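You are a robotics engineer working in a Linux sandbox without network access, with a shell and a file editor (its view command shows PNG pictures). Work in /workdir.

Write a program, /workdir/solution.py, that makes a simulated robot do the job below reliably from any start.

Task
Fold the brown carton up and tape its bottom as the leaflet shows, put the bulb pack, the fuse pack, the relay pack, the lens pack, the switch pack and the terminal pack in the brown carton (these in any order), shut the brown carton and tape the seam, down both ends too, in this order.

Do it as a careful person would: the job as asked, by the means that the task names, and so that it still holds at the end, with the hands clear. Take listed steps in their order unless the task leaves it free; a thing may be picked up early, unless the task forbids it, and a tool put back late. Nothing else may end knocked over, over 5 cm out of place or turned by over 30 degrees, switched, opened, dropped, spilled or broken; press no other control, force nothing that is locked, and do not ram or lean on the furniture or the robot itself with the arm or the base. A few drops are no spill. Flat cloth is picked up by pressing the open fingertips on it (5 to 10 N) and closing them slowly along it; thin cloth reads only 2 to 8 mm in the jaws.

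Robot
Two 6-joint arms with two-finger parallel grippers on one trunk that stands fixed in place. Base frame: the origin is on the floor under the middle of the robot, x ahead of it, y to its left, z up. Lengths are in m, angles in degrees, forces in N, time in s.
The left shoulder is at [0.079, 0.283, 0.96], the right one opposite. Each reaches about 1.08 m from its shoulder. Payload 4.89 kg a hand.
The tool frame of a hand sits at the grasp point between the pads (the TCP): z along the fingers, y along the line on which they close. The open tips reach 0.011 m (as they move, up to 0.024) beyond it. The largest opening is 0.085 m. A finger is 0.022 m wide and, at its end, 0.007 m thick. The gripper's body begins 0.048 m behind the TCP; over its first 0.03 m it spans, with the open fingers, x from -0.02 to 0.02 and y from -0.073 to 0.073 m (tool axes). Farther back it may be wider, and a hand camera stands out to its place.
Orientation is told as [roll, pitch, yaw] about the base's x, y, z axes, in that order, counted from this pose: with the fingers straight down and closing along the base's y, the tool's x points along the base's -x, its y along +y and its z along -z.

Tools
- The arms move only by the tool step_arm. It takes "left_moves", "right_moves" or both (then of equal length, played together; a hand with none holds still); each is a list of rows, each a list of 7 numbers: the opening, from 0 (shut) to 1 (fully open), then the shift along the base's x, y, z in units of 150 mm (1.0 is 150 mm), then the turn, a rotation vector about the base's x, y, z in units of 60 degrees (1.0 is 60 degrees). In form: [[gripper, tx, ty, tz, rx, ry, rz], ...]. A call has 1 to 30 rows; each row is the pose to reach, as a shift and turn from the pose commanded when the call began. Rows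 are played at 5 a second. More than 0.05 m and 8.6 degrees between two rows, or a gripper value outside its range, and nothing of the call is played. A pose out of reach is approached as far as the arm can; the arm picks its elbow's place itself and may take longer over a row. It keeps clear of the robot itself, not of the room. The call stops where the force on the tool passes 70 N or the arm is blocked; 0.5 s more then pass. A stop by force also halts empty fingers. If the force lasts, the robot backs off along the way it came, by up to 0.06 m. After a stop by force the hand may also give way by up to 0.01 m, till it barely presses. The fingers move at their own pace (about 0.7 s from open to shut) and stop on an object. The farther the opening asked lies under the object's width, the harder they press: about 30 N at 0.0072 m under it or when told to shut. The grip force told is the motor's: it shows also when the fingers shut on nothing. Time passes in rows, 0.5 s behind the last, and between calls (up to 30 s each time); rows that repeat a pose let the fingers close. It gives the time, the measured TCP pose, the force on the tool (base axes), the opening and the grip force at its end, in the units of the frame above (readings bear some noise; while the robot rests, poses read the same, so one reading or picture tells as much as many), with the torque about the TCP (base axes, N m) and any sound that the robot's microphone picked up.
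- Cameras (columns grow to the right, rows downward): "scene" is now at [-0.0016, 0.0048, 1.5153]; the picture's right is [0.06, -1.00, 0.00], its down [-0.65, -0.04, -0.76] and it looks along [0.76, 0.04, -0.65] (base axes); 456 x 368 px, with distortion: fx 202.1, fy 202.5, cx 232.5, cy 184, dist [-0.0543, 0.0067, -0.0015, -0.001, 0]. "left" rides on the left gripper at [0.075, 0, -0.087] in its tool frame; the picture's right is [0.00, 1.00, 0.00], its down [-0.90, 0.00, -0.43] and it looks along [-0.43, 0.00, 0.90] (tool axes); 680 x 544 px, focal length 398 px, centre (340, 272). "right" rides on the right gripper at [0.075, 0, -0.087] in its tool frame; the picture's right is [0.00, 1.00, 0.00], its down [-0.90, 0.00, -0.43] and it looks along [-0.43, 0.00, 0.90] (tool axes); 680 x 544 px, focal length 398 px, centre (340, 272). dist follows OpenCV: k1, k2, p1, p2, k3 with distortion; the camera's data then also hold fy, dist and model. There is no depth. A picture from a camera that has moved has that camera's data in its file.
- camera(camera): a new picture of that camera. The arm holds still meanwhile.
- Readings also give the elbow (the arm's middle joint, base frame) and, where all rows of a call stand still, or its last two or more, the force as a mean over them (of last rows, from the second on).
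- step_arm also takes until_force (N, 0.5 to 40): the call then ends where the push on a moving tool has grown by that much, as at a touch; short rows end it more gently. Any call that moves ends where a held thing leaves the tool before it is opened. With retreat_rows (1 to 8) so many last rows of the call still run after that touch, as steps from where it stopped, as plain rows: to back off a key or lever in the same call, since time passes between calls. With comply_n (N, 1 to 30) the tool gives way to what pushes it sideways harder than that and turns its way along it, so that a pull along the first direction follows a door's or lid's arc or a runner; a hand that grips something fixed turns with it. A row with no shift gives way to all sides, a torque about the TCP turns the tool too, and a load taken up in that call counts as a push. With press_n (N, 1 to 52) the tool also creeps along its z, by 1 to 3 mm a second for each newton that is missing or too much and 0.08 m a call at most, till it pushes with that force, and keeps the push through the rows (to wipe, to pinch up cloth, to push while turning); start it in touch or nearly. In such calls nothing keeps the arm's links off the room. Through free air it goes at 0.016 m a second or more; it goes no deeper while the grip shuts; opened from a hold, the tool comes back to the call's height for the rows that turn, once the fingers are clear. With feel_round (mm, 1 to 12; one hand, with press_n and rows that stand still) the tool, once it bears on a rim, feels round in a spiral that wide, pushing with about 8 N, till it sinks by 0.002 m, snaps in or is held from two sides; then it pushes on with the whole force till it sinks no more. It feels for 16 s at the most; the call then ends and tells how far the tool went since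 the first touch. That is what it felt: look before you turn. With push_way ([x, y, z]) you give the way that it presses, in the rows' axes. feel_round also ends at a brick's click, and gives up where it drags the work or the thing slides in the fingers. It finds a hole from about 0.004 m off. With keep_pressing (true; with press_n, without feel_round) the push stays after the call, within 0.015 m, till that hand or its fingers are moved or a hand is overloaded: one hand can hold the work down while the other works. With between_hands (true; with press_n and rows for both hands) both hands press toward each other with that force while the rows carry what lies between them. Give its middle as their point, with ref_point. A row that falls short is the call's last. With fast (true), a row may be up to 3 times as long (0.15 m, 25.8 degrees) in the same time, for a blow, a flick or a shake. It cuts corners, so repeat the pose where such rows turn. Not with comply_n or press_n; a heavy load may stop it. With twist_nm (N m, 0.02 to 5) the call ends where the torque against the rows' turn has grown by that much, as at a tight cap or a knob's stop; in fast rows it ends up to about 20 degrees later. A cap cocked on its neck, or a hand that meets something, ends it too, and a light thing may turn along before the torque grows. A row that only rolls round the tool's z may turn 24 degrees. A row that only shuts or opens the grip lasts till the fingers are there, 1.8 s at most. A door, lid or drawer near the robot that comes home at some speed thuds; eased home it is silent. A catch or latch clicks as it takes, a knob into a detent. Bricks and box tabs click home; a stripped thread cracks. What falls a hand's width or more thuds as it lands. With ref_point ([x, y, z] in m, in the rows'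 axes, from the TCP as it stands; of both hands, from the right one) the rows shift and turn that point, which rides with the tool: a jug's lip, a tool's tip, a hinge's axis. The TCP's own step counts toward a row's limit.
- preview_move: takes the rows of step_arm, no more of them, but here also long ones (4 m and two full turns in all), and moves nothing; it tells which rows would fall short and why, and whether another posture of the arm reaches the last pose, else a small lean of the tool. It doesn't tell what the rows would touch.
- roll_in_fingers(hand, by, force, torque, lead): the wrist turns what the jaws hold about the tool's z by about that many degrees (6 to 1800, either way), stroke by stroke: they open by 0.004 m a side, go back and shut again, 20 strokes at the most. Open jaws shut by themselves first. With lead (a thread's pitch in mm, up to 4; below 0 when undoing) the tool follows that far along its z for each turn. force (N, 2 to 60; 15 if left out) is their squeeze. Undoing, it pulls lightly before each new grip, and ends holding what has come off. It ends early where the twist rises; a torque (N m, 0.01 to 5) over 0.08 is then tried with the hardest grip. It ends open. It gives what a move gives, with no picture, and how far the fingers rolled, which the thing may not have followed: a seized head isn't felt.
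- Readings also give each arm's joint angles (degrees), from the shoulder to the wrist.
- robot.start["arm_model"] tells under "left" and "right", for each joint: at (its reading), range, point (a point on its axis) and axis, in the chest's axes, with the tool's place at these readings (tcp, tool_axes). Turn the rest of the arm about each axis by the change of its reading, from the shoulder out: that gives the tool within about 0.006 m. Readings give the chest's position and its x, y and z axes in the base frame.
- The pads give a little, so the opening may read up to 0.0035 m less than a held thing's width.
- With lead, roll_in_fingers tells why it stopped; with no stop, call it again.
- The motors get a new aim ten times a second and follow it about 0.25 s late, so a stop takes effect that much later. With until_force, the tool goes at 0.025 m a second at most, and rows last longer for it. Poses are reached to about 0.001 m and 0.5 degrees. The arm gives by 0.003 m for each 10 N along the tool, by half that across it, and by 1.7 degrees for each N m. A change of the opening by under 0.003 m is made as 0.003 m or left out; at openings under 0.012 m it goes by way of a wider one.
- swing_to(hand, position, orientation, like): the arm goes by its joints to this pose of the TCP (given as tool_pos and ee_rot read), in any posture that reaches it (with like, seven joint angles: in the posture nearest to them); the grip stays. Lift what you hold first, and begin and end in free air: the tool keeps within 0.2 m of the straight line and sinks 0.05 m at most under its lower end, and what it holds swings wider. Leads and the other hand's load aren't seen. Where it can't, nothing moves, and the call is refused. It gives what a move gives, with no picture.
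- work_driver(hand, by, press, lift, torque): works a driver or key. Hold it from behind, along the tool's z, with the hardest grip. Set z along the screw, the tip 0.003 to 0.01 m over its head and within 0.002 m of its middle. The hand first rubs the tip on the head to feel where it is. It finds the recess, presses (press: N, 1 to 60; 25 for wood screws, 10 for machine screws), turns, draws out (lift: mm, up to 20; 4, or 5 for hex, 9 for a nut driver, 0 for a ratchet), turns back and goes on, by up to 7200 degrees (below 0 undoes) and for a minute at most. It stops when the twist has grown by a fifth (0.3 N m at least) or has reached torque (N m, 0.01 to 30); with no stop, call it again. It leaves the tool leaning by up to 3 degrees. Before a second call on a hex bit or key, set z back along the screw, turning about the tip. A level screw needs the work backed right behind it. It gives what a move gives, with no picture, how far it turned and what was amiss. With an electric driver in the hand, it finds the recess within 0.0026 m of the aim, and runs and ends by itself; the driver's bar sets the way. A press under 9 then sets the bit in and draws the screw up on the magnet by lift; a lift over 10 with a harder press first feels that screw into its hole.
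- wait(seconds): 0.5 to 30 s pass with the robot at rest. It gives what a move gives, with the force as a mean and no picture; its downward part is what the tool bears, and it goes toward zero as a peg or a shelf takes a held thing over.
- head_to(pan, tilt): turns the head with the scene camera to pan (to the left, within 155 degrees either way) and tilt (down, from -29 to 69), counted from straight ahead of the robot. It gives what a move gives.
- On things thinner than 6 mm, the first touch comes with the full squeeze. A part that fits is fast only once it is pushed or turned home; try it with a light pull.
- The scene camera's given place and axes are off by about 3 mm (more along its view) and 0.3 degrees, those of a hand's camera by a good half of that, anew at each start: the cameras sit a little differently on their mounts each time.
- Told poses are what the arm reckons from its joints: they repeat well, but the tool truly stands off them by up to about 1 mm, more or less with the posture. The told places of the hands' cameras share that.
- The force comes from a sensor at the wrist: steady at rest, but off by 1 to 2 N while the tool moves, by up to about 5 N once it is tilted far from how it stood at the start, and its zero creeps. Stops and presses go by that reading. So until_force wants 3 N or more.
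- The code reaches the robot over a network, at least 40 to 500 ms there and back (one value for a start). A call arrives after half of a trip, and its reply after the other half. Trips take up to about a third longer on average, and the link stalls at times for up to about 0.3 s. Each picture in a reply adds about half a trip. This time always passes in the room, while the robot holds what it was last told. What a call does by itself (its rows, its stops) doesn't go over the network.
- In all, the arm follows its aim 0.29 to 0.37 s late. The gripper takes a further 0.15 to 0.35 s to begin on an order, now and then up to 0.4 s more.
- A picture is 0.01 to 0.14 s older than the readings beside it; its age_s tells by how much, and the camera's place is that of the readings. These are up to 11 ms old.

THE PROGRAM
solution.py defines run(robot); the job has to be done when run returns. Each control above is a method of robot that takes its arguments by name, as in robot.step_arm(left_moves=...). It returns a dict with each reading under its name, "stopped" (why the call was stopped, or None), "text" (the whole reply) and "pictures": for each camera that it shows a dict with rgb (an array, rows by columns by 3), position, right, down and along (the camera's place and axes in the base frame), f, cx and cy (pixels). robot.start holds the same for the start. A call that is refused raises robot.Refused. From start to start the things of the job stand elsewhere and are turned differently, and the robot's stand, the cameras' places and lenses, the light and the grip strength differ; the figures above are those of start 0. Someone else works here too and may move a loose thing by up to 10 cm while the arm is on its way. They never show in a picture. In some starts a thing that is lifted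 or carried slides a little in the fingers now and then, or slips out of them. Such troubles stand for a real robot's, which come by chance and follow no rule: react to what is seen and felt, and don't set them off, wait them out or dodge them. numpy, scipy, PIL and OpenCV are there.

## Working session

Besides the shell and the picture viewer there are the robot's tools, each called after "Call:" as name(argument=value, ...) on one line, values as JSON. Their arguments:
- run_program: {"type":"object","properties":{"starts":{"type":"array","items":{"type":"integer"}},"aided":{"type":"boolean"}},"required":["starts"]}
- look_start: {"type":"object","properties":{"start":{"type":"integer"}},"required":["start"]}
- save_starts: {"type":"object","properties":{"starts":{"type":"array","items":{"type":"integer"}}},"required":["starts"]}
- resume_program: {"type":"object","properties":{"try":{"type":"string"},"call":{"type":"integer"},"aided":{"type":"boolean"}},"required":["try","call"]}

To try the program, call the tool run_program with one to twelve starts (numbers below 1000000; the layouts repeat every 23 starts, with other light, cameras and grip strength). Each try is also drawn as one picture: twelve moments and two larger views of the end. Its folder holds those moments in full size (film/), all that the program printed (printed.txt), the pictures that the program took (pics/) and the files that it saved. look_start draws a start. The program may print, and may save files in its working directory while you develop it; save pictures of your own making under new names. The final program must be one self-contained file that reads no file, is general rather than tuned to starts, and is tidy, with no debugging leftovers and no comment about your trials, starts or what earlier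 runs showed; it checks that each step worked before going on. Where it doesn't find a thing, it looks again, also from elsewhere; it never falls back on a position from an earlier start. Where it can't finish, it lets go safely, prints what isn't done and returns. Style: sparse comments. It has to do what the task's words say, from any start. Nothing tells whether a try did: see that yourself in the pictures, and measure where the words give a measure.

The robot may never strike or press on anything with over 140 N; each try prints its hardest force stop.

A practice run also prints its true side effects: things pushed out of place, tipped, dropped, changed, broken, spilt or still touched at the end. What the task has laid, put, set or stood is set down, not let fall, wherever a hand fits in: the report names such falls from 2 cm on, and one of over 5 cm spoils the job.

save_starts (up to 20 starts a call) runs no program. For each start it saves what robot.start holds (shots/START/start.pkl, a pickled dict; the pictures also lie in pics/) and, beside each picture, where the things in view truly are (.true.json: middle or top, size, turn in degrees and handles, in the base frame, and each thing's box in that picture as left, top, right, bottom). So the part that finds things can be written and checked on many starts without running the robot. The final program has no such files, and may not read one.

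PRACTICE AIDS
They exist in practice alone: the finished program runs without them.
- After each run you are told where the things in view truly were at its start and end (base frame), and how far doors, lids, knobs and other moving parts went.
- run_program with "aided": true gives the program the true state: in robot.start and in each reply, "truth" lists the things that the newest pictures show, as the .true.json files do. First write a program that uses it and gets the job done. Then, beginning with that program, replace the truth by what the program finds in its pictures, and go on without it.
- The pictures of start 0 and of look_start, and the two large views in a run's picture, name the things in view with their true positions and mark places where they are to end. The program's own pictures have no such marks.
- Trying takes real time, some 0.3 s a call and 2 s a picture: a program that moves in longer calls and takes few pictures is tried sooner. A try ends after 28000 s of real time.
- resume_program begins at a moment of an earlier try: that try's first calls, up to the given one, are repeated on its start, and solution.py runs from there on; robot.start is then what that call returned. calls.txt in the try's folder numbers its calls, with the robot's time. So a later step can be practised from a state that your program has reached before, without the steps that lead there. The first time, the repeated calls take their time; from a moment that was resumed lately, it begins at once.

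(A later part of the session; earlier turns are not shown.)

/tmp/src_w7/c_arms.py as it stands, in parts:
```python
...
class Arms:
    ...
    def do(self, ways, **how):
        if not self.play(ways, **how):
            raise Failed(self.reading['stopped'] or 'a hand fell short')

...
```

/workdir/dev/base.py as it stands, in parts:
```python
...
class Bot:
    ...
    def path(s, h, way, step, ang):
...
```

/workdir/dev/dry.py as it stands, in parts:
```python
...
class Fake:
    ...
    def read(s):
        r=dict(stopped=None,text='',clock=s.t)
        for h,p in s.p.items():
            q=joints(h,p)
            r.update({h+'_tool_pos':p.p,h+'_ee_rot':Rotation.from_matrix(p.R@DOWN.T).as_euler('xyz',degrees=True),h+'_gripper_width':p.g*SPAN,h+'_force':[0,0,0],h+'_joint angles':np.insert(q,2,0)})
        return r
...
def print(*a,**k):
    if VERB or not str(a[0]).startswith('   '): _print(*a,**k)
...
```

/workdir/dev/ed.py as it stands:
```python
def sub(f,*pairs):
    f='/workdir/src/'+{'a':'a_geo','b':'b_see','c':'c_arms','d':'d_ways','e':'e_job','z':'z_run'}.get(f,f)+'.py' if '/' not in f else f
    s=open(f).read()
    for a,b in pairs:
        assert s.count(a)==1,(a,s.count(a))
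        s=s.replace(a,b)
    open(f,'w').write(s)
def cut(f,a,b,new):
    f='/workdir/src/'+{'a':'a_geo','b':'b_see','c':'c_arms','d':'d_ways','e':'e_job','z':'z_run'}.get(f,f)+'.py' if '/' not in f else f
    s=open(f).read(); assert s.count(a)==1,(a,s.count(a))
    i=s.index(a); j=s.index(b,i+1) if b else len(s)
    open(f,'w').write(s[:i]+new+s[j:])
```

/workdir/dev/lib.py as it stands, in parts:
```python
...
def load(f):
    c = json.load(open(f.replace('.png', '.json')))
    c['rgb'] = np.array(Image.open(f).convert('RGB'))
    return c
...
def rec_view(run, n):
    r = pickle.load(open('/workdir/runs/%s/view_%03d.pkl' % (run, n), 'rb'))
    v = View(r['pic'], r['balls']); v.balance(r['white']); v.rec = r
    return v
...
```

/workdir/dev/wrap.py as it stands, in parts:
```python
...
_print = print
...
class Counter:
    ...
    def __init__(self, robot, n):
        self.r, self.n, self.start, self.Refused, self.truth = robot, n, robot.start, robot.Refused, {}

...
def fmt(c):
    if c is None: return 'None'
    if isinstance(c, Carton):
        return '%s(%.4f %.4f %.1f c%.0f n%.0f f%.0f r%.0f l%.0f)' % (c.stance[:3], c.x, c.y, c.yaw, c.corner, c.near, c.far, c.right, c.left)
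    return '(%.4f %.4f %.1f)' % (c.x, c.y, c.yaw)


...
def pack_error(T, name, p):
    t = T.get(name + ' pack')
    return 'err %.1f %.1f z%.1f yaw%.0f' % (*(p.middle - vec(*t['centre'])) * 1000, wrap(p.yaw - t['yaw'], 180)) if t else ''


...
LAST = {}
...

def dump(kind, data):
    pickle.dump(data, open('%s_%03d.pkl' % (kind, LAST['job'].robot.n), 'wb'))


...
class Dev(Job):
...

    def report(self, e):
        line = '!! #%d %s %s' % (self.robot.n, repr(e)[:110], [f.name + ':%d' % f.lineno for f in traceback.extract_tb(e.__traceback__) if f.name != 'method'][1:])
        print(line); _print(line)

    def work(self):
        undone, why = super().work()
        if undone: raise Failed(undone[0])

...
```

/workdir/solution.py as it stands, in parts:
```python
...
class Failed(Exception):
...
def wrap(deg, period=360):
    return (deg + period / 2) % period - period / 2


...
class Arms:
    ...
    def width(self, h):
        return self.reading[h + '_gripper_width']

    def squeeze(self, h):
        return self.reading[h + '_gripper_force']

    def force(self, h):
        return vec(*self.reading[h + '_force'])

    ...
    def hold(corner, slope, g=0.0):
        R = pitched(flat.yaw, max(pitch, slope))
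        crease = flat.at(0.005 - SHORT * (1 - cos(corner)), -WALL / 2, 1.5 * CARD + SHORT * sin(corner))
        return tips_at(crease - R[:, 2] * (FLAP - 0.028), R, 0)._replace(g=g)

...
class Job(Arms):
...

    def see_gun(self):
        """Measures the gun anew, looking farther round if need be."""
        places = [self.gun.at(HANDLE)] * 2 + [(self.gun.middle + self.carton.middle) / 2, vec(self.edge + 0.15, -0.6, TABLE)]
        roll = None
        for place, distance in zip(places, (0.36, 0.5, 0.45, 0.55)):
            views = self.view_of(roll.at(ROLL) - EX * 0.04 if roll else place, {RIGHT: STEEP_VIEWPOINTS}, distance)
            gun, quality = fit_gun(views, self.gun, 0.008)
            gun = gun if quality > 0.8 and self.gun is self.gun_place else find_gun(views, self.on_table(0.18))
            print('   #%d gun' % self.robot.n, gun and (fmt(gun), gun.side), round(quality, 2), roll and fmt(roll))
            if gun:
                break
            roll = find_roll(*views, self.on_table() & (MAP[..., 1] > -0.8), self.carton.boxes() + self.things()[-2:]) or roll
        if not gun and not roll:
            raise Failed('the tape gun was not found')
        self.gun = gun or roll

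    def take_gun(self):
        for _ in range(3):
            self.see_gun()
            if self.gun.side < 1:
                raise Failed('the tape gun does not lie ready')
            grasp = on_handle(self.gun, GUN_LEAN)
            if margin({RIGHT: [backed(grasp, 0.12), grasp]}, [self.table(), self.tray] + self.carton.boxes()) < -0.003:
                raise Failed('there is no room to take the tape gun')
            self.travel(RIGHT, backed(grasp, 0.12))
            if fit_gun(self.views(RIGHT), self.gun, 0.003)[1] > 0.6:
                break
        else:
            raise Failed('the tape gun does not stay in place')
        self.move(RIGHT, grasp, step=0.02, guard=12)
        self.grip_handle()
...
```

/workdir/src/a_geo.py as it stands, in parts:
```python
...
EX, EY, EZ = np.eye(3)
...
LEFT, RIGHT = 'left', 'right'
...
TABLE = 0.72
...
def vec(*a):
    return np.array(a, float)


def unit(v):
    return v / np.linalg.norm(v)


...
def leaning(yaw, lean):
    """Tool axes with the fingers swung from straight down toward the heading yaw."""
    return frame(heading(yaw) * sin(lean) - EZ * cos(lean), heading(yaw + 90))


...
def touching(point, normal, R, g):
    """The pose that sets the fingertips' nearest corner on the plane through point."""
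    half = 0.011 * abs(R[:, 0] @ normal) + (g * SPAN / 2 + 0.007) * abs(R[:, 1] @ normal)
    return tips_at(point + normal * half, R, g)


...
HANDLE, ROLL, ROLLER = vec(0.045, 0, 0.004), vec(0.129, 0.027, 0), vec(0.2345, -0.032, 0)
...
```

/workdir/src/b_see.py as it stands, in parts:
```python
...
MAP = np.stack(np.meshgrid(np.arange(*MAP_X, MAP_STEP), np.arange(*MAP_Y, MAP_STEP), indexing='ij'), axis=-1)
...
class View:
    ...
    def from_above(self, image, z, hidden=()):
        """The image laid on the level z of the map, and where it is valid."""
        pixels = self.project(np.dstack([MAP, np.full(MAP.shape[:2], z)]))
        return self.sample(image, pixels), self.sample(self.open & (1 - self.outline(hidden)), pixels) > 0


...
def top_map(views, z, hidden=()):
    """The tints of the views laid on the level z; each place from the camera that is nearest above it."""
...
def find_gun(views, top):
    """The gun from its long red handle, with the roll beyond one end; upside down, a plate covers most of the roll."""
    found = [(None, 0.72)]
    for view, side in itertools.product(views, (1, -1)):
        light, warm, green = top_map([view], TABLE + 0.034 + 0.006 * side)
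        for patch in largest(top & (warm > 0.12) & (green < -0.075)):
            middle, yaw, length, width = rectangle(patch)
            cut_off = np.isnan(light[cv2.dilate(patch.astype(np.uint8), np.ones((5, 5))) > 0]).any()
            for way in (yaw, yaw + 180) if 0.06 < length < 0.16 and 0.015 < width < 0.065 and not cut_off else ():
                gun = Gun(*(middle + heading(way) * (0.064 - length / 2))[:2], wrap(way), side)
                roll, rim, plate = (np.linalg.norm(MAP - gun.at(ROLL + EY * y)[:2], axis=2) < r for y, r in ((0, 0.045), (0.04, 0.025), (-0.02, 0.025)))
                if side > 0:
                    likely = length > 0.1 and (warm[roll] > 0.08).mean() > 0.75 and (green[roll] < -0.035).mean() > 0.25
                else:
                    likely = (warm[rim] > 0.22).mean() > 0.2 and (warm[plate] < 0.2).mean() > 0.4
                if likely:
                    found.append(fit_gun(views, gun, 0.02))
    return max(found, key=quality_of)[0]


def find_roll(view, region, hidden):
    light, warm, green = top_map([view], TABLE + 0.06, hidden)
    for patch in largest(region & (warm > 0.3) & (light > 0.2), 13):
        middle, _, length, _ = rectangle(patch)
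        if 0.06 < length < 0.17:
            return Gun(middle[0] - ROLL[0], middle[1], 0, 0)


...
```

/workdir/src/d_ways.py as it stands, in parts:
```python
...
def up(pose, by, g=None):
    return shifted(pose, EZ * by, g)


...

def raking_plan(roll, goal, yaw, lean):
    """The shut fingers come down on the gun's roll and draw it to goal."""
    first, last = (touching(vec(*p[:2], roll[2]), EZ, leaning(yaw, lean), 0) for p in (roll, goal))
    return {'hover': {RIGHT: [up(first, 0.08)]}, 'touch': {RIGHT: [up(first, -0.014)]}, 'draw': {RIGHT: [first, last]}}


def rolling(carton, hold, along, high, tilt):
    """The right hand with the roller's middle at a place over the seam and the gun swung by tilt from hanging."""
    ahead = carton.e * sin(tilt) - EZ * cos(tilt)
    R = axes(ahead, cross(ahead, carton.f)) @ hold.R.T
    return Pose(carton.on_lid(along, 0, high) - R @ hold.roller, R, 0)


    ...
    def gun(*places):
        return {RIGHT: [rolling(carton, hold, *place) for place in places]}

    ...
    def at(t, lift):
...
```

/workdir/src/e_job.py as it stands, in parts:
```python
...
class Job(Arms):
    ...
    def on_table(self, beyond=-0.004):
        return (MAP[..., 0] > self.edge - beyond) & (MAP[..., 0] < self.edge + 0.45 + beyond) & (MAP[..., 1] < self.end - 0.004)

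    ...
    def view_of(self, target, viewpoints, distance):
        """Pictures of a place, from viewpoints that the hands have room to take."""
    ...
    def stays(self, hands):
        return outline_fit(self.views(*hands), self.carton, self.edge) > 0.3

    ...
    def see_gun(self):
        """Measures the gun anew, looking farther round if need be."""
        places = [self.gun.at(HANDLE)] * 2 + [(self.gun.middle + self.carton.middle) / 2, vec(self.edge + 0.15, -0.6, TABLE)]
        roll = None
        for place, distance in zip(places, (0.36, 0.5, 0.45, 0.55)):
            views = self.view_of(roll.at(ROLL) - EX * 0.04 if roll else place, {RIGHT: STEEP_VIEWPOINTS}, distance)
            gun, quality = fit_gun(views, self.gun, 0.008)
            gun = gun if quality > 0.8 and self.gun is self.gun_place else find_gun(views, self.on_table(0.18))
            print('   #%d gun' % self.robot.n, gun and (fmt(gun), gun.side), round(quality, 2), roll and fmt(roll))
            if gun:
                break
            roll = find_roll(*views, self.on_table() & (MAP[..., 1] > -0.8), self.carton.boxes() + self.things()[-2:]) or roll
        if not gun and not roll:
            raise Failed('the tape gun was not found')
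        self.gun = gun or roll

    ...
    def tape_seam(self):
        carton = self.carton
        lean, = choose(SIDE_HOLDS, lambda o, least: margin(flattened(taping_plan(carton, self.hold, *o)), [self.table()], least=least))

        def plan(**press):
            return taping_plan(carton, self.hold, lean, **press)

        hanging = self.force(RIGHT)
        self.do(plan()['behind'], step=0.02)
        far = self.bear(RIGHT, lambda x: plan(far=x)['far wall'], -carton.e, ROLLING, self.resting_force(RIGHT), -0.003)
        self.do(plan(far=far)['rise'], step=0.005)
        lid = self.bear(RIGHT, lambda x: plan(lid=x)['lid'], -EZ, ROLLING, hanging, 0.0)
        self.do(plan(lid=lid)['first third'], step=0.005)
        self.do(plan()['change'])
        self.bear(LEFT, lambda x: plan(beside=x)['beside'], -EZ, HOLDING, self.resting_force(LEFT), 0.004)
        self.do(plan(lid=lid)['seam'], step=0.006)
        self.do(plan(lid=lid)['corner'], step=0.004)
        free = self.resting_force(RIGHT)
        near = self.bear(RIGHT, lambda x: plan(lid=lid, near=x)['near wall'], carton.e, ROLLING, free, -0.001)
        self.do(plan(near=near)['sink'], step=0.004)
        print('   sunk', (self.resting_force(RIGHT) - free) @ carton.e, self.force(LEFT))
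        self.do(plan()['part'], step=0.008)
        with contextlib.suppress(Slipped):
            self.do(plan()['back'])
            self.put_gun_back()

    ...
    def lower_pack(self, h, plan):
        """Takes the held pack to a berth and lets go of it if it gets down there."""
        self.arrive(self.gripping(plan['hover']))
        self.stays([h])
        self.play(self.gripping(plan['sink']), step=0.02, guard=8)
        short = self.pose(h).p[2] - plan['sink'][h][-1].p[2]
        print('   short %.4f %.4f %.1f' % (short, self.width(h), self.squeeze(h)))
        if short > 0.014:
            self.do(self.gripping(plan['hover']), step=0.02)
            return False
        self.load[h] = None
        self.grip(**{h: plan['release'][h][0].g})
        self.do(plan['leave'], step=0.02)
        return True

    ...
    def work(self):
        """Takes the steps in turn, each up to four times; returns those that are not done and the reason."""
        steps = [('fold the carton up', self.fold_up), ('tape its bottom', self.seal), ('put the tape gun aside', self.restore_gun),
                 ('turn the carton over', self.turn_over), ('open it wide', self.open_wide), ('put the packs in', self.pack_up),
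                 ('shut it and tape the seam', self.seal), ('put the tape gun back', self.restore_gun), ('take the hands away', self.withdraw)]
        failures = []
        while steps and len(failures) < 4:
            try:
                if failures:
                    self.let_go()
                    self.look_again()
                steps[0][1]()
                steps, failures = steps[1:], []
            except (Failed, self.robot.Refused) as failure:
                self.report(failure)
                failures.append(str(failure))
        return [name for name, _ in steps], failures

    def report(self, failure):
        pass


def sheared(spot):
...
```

View /tmp/m.png

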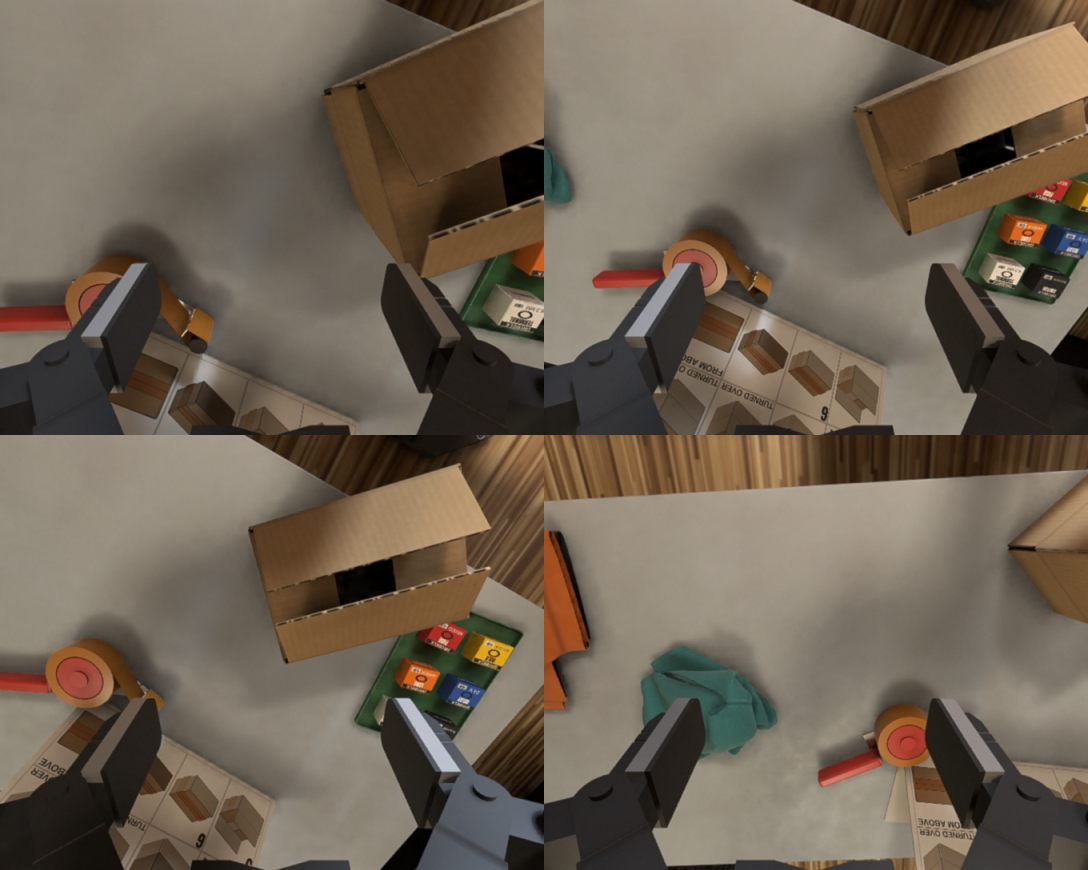

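```bash
cd /workdir && python3 - <<'EOF'
exec(open('/workdir/dev/ed.py').read())
cut('d','def raking_plan(','def rolling(','''def raking_plan(roll, goal, yaw, lean):
    """The fingers come down on the gun's roll, behind the knob of its hub, and draw it to goal."""
    first, last = (touching(p + unit(roll - goal) * 0.022, EZ, leaning(yaw, lean), 0.15) for p in (roll, goal))
    return {'hover': {RIGHT: [up(first, 0.08)]}, 'touch': {RIGHT: [up(first, -0.014)]}, 'draw': {RIGHT: [first, last]}}


''')
sub('e',("""        places = [self.gun.at(HANDLE)] * 2 + [(self.gun.middle + self.carton.middle) / 2, vec(self.edge + 0.15, -0.6, TABLE)]
        roll = None
        for place, distance in zip(places, (0.36, 0.5, 0.45, 0.55)):""",
"""        places = [self.gun.at(HANDLE)] * 2 + [vec(self.edge + x, y, TABLE) for x, y in ((0.45, -0.5), (0.3, -0.3), (0.12, -0.6))]
        roll = None
        for place, distance in zip(places, (0.36, 0.5, 0.5, 0.45, 0.55)):"""),
("""            roll = find_roll(*views, self.on_table() & (MAP[..., 1] > -0.8)""","""            roll = find_roll(*views, self.on_table(0.06) & (MAP[..., 1] > -0.8)"""),
("""self.view_of(roll.at(ROLL) - EX * 0.04 if roll else place,""","""self.view_of(roll.at(ROLL) - EY * 0.03 if roll else place,"""))
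sub('b',("""                roll, rim, plate = (np.linalg.norm(MAP - gun.at(ROLL + EY * y)[:2], axis=2) < r for y, r in ((0, 0.045), (0.04, 0.025), (-0.02, 0.025)))
                if side > 0:
""","""                roll, rim, plate = (np.linalg.norm(MAP - gun.at(ROLL + EY * y)[:2], axis=2) < r for y, r in ((0, 0.045), (0.04, 0.025), (-0.02, 0.025)))
                if not (rim.any() and plate.any()):
                    continue
                if side > 0:
"""))
EOF
cat > /tmp/t1.py <<'EOF'
import sys; sys.path.insert(0,'/workdir/dev')
from lib import *
import glob
for run,edge in (('052_start1',0.584),('051_start17',0.676),('051_start12',0.63)):
  for f in sorted(glob.glob('/workdir/runs/%s/view_1[0-3]*.pkl'%run)):
    rec=pickle.load(open(f,'rb')); v=rec_view(rec)
    top=(MAP[...,0]>edge-0.06)&(MAP[...,0]<edge+0.51)&(MAP[...,1]>-0.8)&(MAP[...,1]<-0.28)
    r=find_roll(v,top,[]); g=find_gun([v],(MAP[...,0]<edge+0.63))
    print(run,rec['n'],r and r.at(ROLL).round(3),g and g.at(ROLL).round(3))
EOF
head -30 dev/lib.py; python3 /tmp/t1.py
```

```text
import glob, json, sys, time
import numpy as np
from PIL import Image
np.set_printoptions(linewidth=200, suppress=True, precision=4)
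for f in sorted(glob.glob('/workdir/src/[a-y]_*.py')):
    exec(compile(open(f).read(), f, 'exec'), globals())
def load(f):
    c = json.load(open(f.replace('.png', '.json')))
    c['rgb'] = np.array(Image.open(f).convert('RGB'))
    return c
def hand_of(c, g):
    R = np.column_stack([c['right'], c['down'], c['along']]) @ np.column_stack([(0, 1, 0), (-0.903, 0, -0.43), (-0.43, 0, 0.903)]).T
    return Pose(vec(*c['position']) - R @ vec(0.075, 0, -0.087), R, g)
def view(f, g=1, white=None):
    c = load(f); v = View(c, hand_balls(hand_of(c, g)))
    v.white = table_white(v) if white is None else white
    v.balance(v.white)
    return v
def draw(v, boxes, col=(0, 255, 0)):
    im = v.rgb.clip(0, 255).astype(np.uint8).copy()
    im[v.open == 0] = im[v.open == 0] // 2 + np.array([0, 0, 90], np.uint8)
    P, _ = edge_points(boxes, 0.003)
    for u in v.project(P[~blocked(v.eye, P, boxes)]):
        if abs(u).max() < 2000: cv2.circle(im, tuple(np.rint(u).astype(int)), 0, col, -1)
    return im
import pickle
def rec_view(run, n):
    r = pickle.load(open('/workdir/runs/%s/view_%03d.pkl' % (run, n), 'rb'))
    v = View(r['pic'], r['balls']); v.balance(r['white']); v.rec = r
    return vTraceback (most recent call last):
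  File "/tmp/t1.py", line 6, in <module>
    rec=pickle.load(open(f,'rb')); v=rec_view(rec)
                                     ~~~~~~~~^^^^^
TypeError: rec_view() missing 1 required positional argument: 'n'
```

```bash
cd /workdir && cat > /tmp/t1.py <<'EOF'
import sys; sys.path.insert(0,'/workdir/dev')
from lib import *
import glob
for run,edge in (('052_start1',0.584),('051_start17',0.676),('051_start12',0.63)):
  for f in sorted(glob.glob('/workdir/runs/%s/view_1[0-4]*.pkl'%run)):
    v=rec_view(run,int(f[-7:-4])); rec=v.rec
    if rec['h']=='left': continue
    top=(MAP[...,0]>edge-0.06)&(MAP[...,0]<edge+0.51)&(MAP[...,1]>-0.8)&(MAP[...,1]<-0.28)
    r=find_roll(v,top,[]); g=find_gun([v],(MAP[...,0]<edge+0.63))
    print(run,rec['n'],r and r.at(ROLL).round(3),g and g.at(ROLL).round(3))
EOF
python3 /tmp/t1.py
```

```text
052_start1 109 None None
052_start1 112 None None
052_start1 115 None None
052_start1 118 [ 1.018 -0.463  0.749] None
051_start17 103 [ 0.91  -0.575  0.749] [ 0.914 -0.572  0.749]
051_start17 107 [ 0.846 -0.583  0.749] None
051_start17 121 [ 0.993 -0.338  0.749] None
051_start17 125 None None
051_start17 128 None [ 1.06  -0.366  0.749]
051_start17 137 [ 1.114 -0.486  0.749] None
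051_start17 140 [ 1.027 -0.379  0.749] None
051_start17 143 [ 1.044 -0.36   0.749] [ 1.061 -0.367  0.749]
051_start12 105 [ 0.962 -0.349  0.749] None
051_start12 110 None None
051_start12 113 None [ 1.026 -0.389  0.749]
051_start12 122 [ 1.052 -0.507  0.749] None
051_start12 125 [ 1.015 -0.423  0.749] None
051_start12 128 [ 1.012 -0.382  0.749] [ 1.027 -0.389  0.749]
051_start12 137 [ 1.05  -0.51   0.749] None
051_start12 140 [ 1.01  -0.42   0.749] None
051_start12 143 [ 1.01  -0.385  0.749] [ 1.026 -0.388  0.749]
```

```bash
cd /workdir && cat > /tmp/t2.py <<'EOF'
import sys; sys.path.insert(0,'/workdir/dev')
from lib import *
ims=[]
for run,n in (('052_start1',115),('051_start17',137),('051_start17',140),('051_start12',122),('051_start12',125),('051_start0',107)):
    try: v=rec_view(run,n)
    except Exception as e: print(e); continue
    light,warm,green=top_map([v],TABLE+0.056)
    sl=(slice(200,425),slice(110,360))
    rgb,_=v.from_above(v.rgb,TABLE+0.056)
    a=rgb[sl].clip(0,255).astype(np.uint8)
    w=np.nan_to_num(warm[sl]); g=np.nan_to_num(green[sl])
    b=np.dstack([(w>0.3)*255,(w>0.22)*160,(g<-0.12)*255]).astype(np.uint8)
    ims.append(np.vstack([a,b]))
Image.fromarray(np.hstack(ims)).save('/tmp/m.png')
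EOF
python3 /tmp/t2.py
```

```text
[Errno 2] No such file or directory: '/workdir/runs/051_start0/view_107.pkl'
```

View /tmp/m.png

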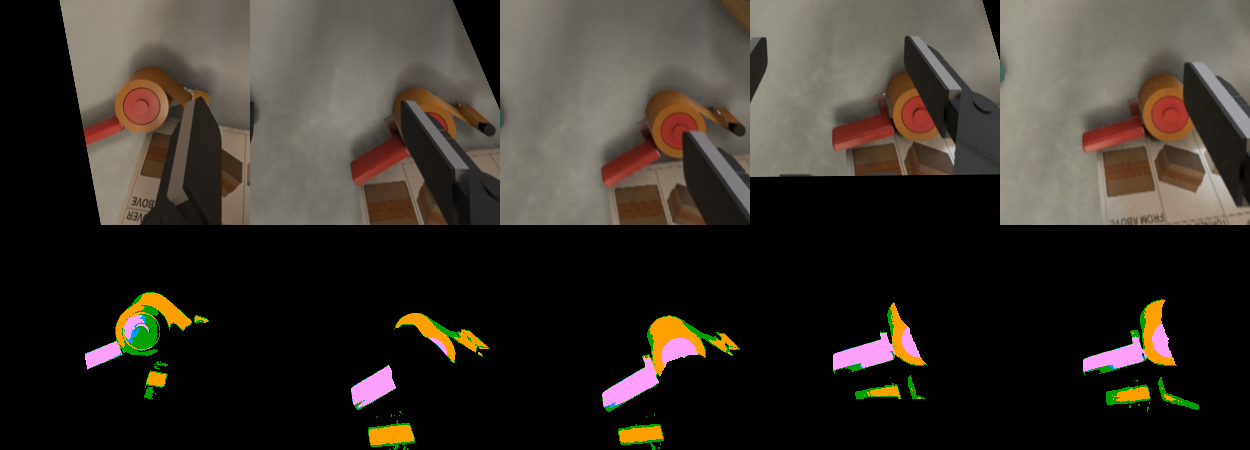

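```bash
cd /workdir && dev/build restore_gun 051_start1/state_105.pkl
```

```text
2278 lines
```

Call:
resume_program(try="051_start1", call=105, aided=false)

```text
start 1: the program ran to its end; ended at 359 s after 29 calls; force stops 0; side effects: none; picture: runs/053_start1/film.png
truly, at the start (base frame, m): brown carton middle [0.765, -0.181, 0.722], turned -111.0 degrees; bulb pack middle [0.681, 0.128, 0.742], turned -82.0 degrees; brown carton inside top [0.726, -0.166, 0.798], turned -111.0 degrees; fuse pack middle [0.691, 0.042, 0.742], turned -87.0 degrees; relay pack middle [0.761, 0.136, 0.742], turned -83.0 degrees; lens pack middle [0.77, 0.051, 0.742], turned -80.0 degrees; switch pack middle [0.84, 0.145, 0.742], turned -86.0 degrees; terminal pack middle [0.85, 0.06, 0.742], turned -84.0 degrees; brown carton back wall middle [0.712, -0.321, 0.731], turned to 178.0 degrees (shut 90.0, open 0.0); brown carton back bottom flap middle [0.632, -0.291, 0.731], turned to 0.0 degrees (shut 90.0, open 0.0); brown carton back top flap middle [0.793, -0.352, 0.731], turned to 0.0 degrees (shut 90.0, open 0.0); brown carton front bottom flap middle [0.685, -0.151, 0.722], turned to 0.0 degrees (shut 90.0, open 0.0); brown carton left wall middle [0.776, -0.153, 0.728], turned to 2.0 degrees (shut 90.0, open 0.0); brown carton left bottom flap middle [0.699, -0.124, 0.728], turned to 0.0 degrees (shut 90.0, open 0.0); brown carton front top flap middle [0.846, -0.212, 0.722], turned to 0.0 degrees (shut 90.0, open 0.0); brown carton left top flap middle [0.853, -0.182, 0.728], turned to 0.0 degrees (shut 90.0, open 0.0)
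truly, at the end (base frame, m): brown carton middle [0.614, -0.214, 0.844], turned -48.0 degrees; bulb pack middle [0.681, 0.128, 0.742], turned -82.0 degrees; brown carton inside top [0.671, -0.162, 0.886], turned -48.0 degrees; fuse pack middle [0.691, 0.042, 0.742], turned -87.0 degrees; relay pack middle [0.761, 0.136, 0.742], turned -83.0 degrees; lens pack middle [0.77, 0.051, 0.742], turned -80.0 degrees; switch pack middle [0.84, 0.145, 0.742], turned -86.0 degrees; terminal pack middle [0.85, 0.06, 0.742], turned -84.0 degrees; red tape gun middle [0.805, -0.547, 0.749], turned 27.0 degrees; teal bike shorts middle [0.951, -0.811, 0.753], its own corners (two of the hem, then the upper outer ends) [[0.903, -0.801, 0.721], [0.909, -0.919, 0.721], [1.018, -0.933, 0.724], [1.044, -0.784, 0.723]], the middle of its top edge [0.972, -0.888, 0.721], 19% lying open; brown carton right bottom flap middle [0.718, -0.213, 0.89], turned to 87.6 degrees (shut 90.0, open 0.0); brown carton right top flap middle [0.743, -0.241, 0.762], turned to 1.0 degrees (shut 90.0, open 0.0); brown carton front bottom flap middle [0.636, -0.194, 0.915], turned to 52.3 degrees (shut 90.0, open 0.0)
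truly, parts that move: brown carton back wall turns from 90 (shut) to 0 (open) degrees: 178 at the start, 90.7 to 178 on the way, 90.7 at the end; brown carton back bottom flap turns from 90 (shut) to 0 (open) degrees: 0 at the start, 0 to 52.4 on the way, 52.4 at the end; brown carton back top flap turns from 90 (shut) to 0 (open) degrees: 0 at the start, 0 to 1.3 on the way, 1.3 at the end; brown carton front bottom flap turns from 90 (shut) to 0 (open) degrees: 0 at the start, 0 to 52.3 on the way, 52.3 at the end; brown carton left wall turns from 90 (shut) to 0 (open) degrees: 2 at the start, 2 to 89.3 on the way, 89.3 at the end; brown carton left bottom flap turns from 90 (shut) to 0 (open) degrees: 0 at the start, 0 to 87.6 on the way, 87.6 at the end; brown carton front top flap turns from 90 (shut) to 0 (open) degrees: 0 at the start, 0 to 1.3 on the way, 1.3 at the end; brown carton left top flap turns from 90 (shut) to 0 (open) degrees: 0 at the start, -0.3 to 0 on the way, -0.3 at the end
OK
```

```bash
cd /workdir && cp -r src /tmp/src_w9 && python3 - <<'EOF'
import re
exec(open('/workdir/dev/ed.py').read())
f='/workdir/src/e_job.py'; s=open(f).read()
s=re.sub(r"^ +print\('   .*\n","",s,flags=re.M)
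open(f,'w').write(s)
sub('e',("        self.stays([h])\n",""),
("                self.report(failure)\n",""),
("""
    def report(self, failure):
        pass
""",""),
("""        self.do(plan()['change'])""","""        self.do(plan()['change'])"""),
)
EOF
grep -n "print\|fmt\|truth\|robot\.n" src/*.py; cat dev/trace.txt; cat dev/odd.py; grep -n "except\|suppress" src/*.py
```

```text
src/b_see.py:104:        # an outline has a plain ground outside it, unlike print
src/b_see.py:291:    """Whether the top face shows the pack's colour, with print on it."""
src/b_see.py:298:    printed = np.hypot(*np.gradient(light)) > 0.08
src/b_see.py:299:    return (seen.mean() > 0.25 and PACK_TINTS[name](*tint[seen].T).mean() > 0.3 and printed[seen].mean() > 0.25
src/b_see.py:318:    """A pack by its colour and print; it may stand on any of its sides."""
src/b_see.py:320:    printed = np.hypot(*np.gradient(np.log(tint[0] + 0.1))) > 0.12
src/b_see.py:322:                     for mask, most in ((PACK_TINTS[name](*tint), 0.7), (printed, 0.4))], axis=0)
src/e_job.py:27:def footprint(boxes):
src/e_job.py:184:            yield from itertools.islice((spot for spot in places if gap(footprint(walls(spot)), things) > clear), 1)
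src/e_job.py:210:            if gap(footprint(blended(flat, place, 0.5).boxes()), things) < min(0.0, gap(footprint(flat.boxes()), things) - 0.001):
src/e_job.py:423:        gaps = [gap(footprint(gun_between(gun, goal, t).boxes()), boxes[1:]) for t in np.linspace(0, 1, 16)]
src/e_job.py:641:            if gap(footprint(berth.pack.boxes()), others) > -0.002:
src/z_run.py:10:        print('Not done: %s (%s).' % (', '.join(undone), reasons[0]))
stand_carton square_carton fold_short_flaps fold_long_flaps shut_again take_gun tape_seam put_gun_down tip_carton open_wide pack_up move_pack let_go
 restore_gun rake_gun handle_gun
import sys,glob,re
# odd.py run : the remarkable lines of each start's log
for d in sorted(glob.glob('/workdir/runs/%s*'%sys.argv[1])):
    L=open(d+'/log.txt').read().split('\n'); print('--',d.split('/')[-1],L[-2][:22]); step=''
    for i,l in enumerate(L):
        if l.startswith('=='): step=l.split()[3][:9]
        q=re.search(r' q(\d\.\d+)',l); e=re.search(r'err e(\S+) f(\S+)',l); pe=re.search(r'err (-?[\d.]+) (\S+) z',l)
        bad=l.startswith('!!') or 'None' in l and '==' not in l or ('stopped' in l and 'left the tool' not in l) or 'thud' in l or 'out of reach' in l or "missing ['" in l
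        bad=bad or (q and float(q[1])<(0.33 if 'stays' in l else 0.62)) or (e and max(abs(float(e[1])),abs(float(e[2])))>6) or (pe and max(abs(float(pe[1])),abs(float(pe[2])))>6)
        bad=bad or ('left the tool' in l and step not in ('stand_car','tape_seam')) or (l.startswith('   tape') and l.count('1.0')<3)
        if bad: print('  ',step,re.sub(r'; the commanded.*| [a-z]{2,3}=-?\d+','',l.strip())[:150])
src/e_job.py:362:        except Slipped:
src/e_job.py:477:        with contextlib.suppress(Slipped):
src/e_job.py:808:            except (Failed, self.robot.Refused) as failure:
src/z_run.py:8:            with contextlib.suppress(Failed, robot.Refused):
```

```bash
cd /workdir && python3 - <<'EOF'
exec(open('/workdir/dev/ed.py').read())
f='/workdir/dev/wrap.py'
cut(f,"    def report(self, e):","    def work(self):","""    def see_gun(self):
        super().see_gun()
        print('   #%d gun' % self.robot.n, fmt(self.gun), self.gun.side)

    def bear(self, h, stage, way, force, free, extra):
        extra = super().bear(h, stage, way, force, free, extra)
        print('   bear %.4f %.1f' % (extra, -(self.force(h) - free) @ way))
        return extra

    def pack_stays(self, name, h):
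        out = super().pack_stays(name, h)
        print('   #%d %s %s' % (self.robot.n, name, 'stays' if out else 'None'), pack_error(self.robot.truth, name, {**self.packs, **self.packed}[name]))
        return out

    def clasp(self, h, width):
        out = super().clasp(h, width)
        print('   clasp %.4f %.1f' % (self.width(h), self.squeeze(h)), out or None)
        return out

    def next_move(self, name):
        berth, t = super().next_move(name)
        print('   ', name, t, fmt(berth.pack), berth.roll)
        return berth, t

    def seek_packs(self, names, place):
        names = list(names)
        if len(names) < 6: print("   missing %r" % names)
        super().seek_packs(names, place)

""")
sub(f,("def dump(kind, data):","""def _failed(self, *a):
    Exception.__init__(self, *a)
    line = '!! #%d %s %s' % (LAST['job'].robot.n, repr(self)[:110], [f.name + ':%d' % f.lineno for f in traceback.extract_stack() if f.filename == _failed.__code__.co_filename and f.name not in ('method', 'run', 'script', 'work', '_failed')])
    print(line); _print(line)


Failed.__init__ = _failed


def logged(name, say):
    inner = globals()[name]

    def outer(*a):
        out = inner(*a)
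        print('   #%d' % LAST['job'].robot.n, say(out, *a))
        return out
    globals()[name] = outer


logged('tape_share', lambda out, views, carton, k: 'tape %d %.2f %s' % (k, out, '' if out > 0.95 else 'None'))
logged('find_roller', lambda hold, *a: 'hold %s' % (hold and '%.4f %.1f' % (np.linalg.norm(hold.roller), np.degrees(np.arccos(-hold.R[0, 0])))))
logged('find_pack', lambda p, view, name, *a: 'seek %s %s' % (name, p and pack_error(LAST['job'].robot.truth, name, p)))


def dump(kind, data):"""))
EOF
dev/build work; python3 -m pyflakes solution.py 2>/dev/null | head
```

```text
2309 lines
```

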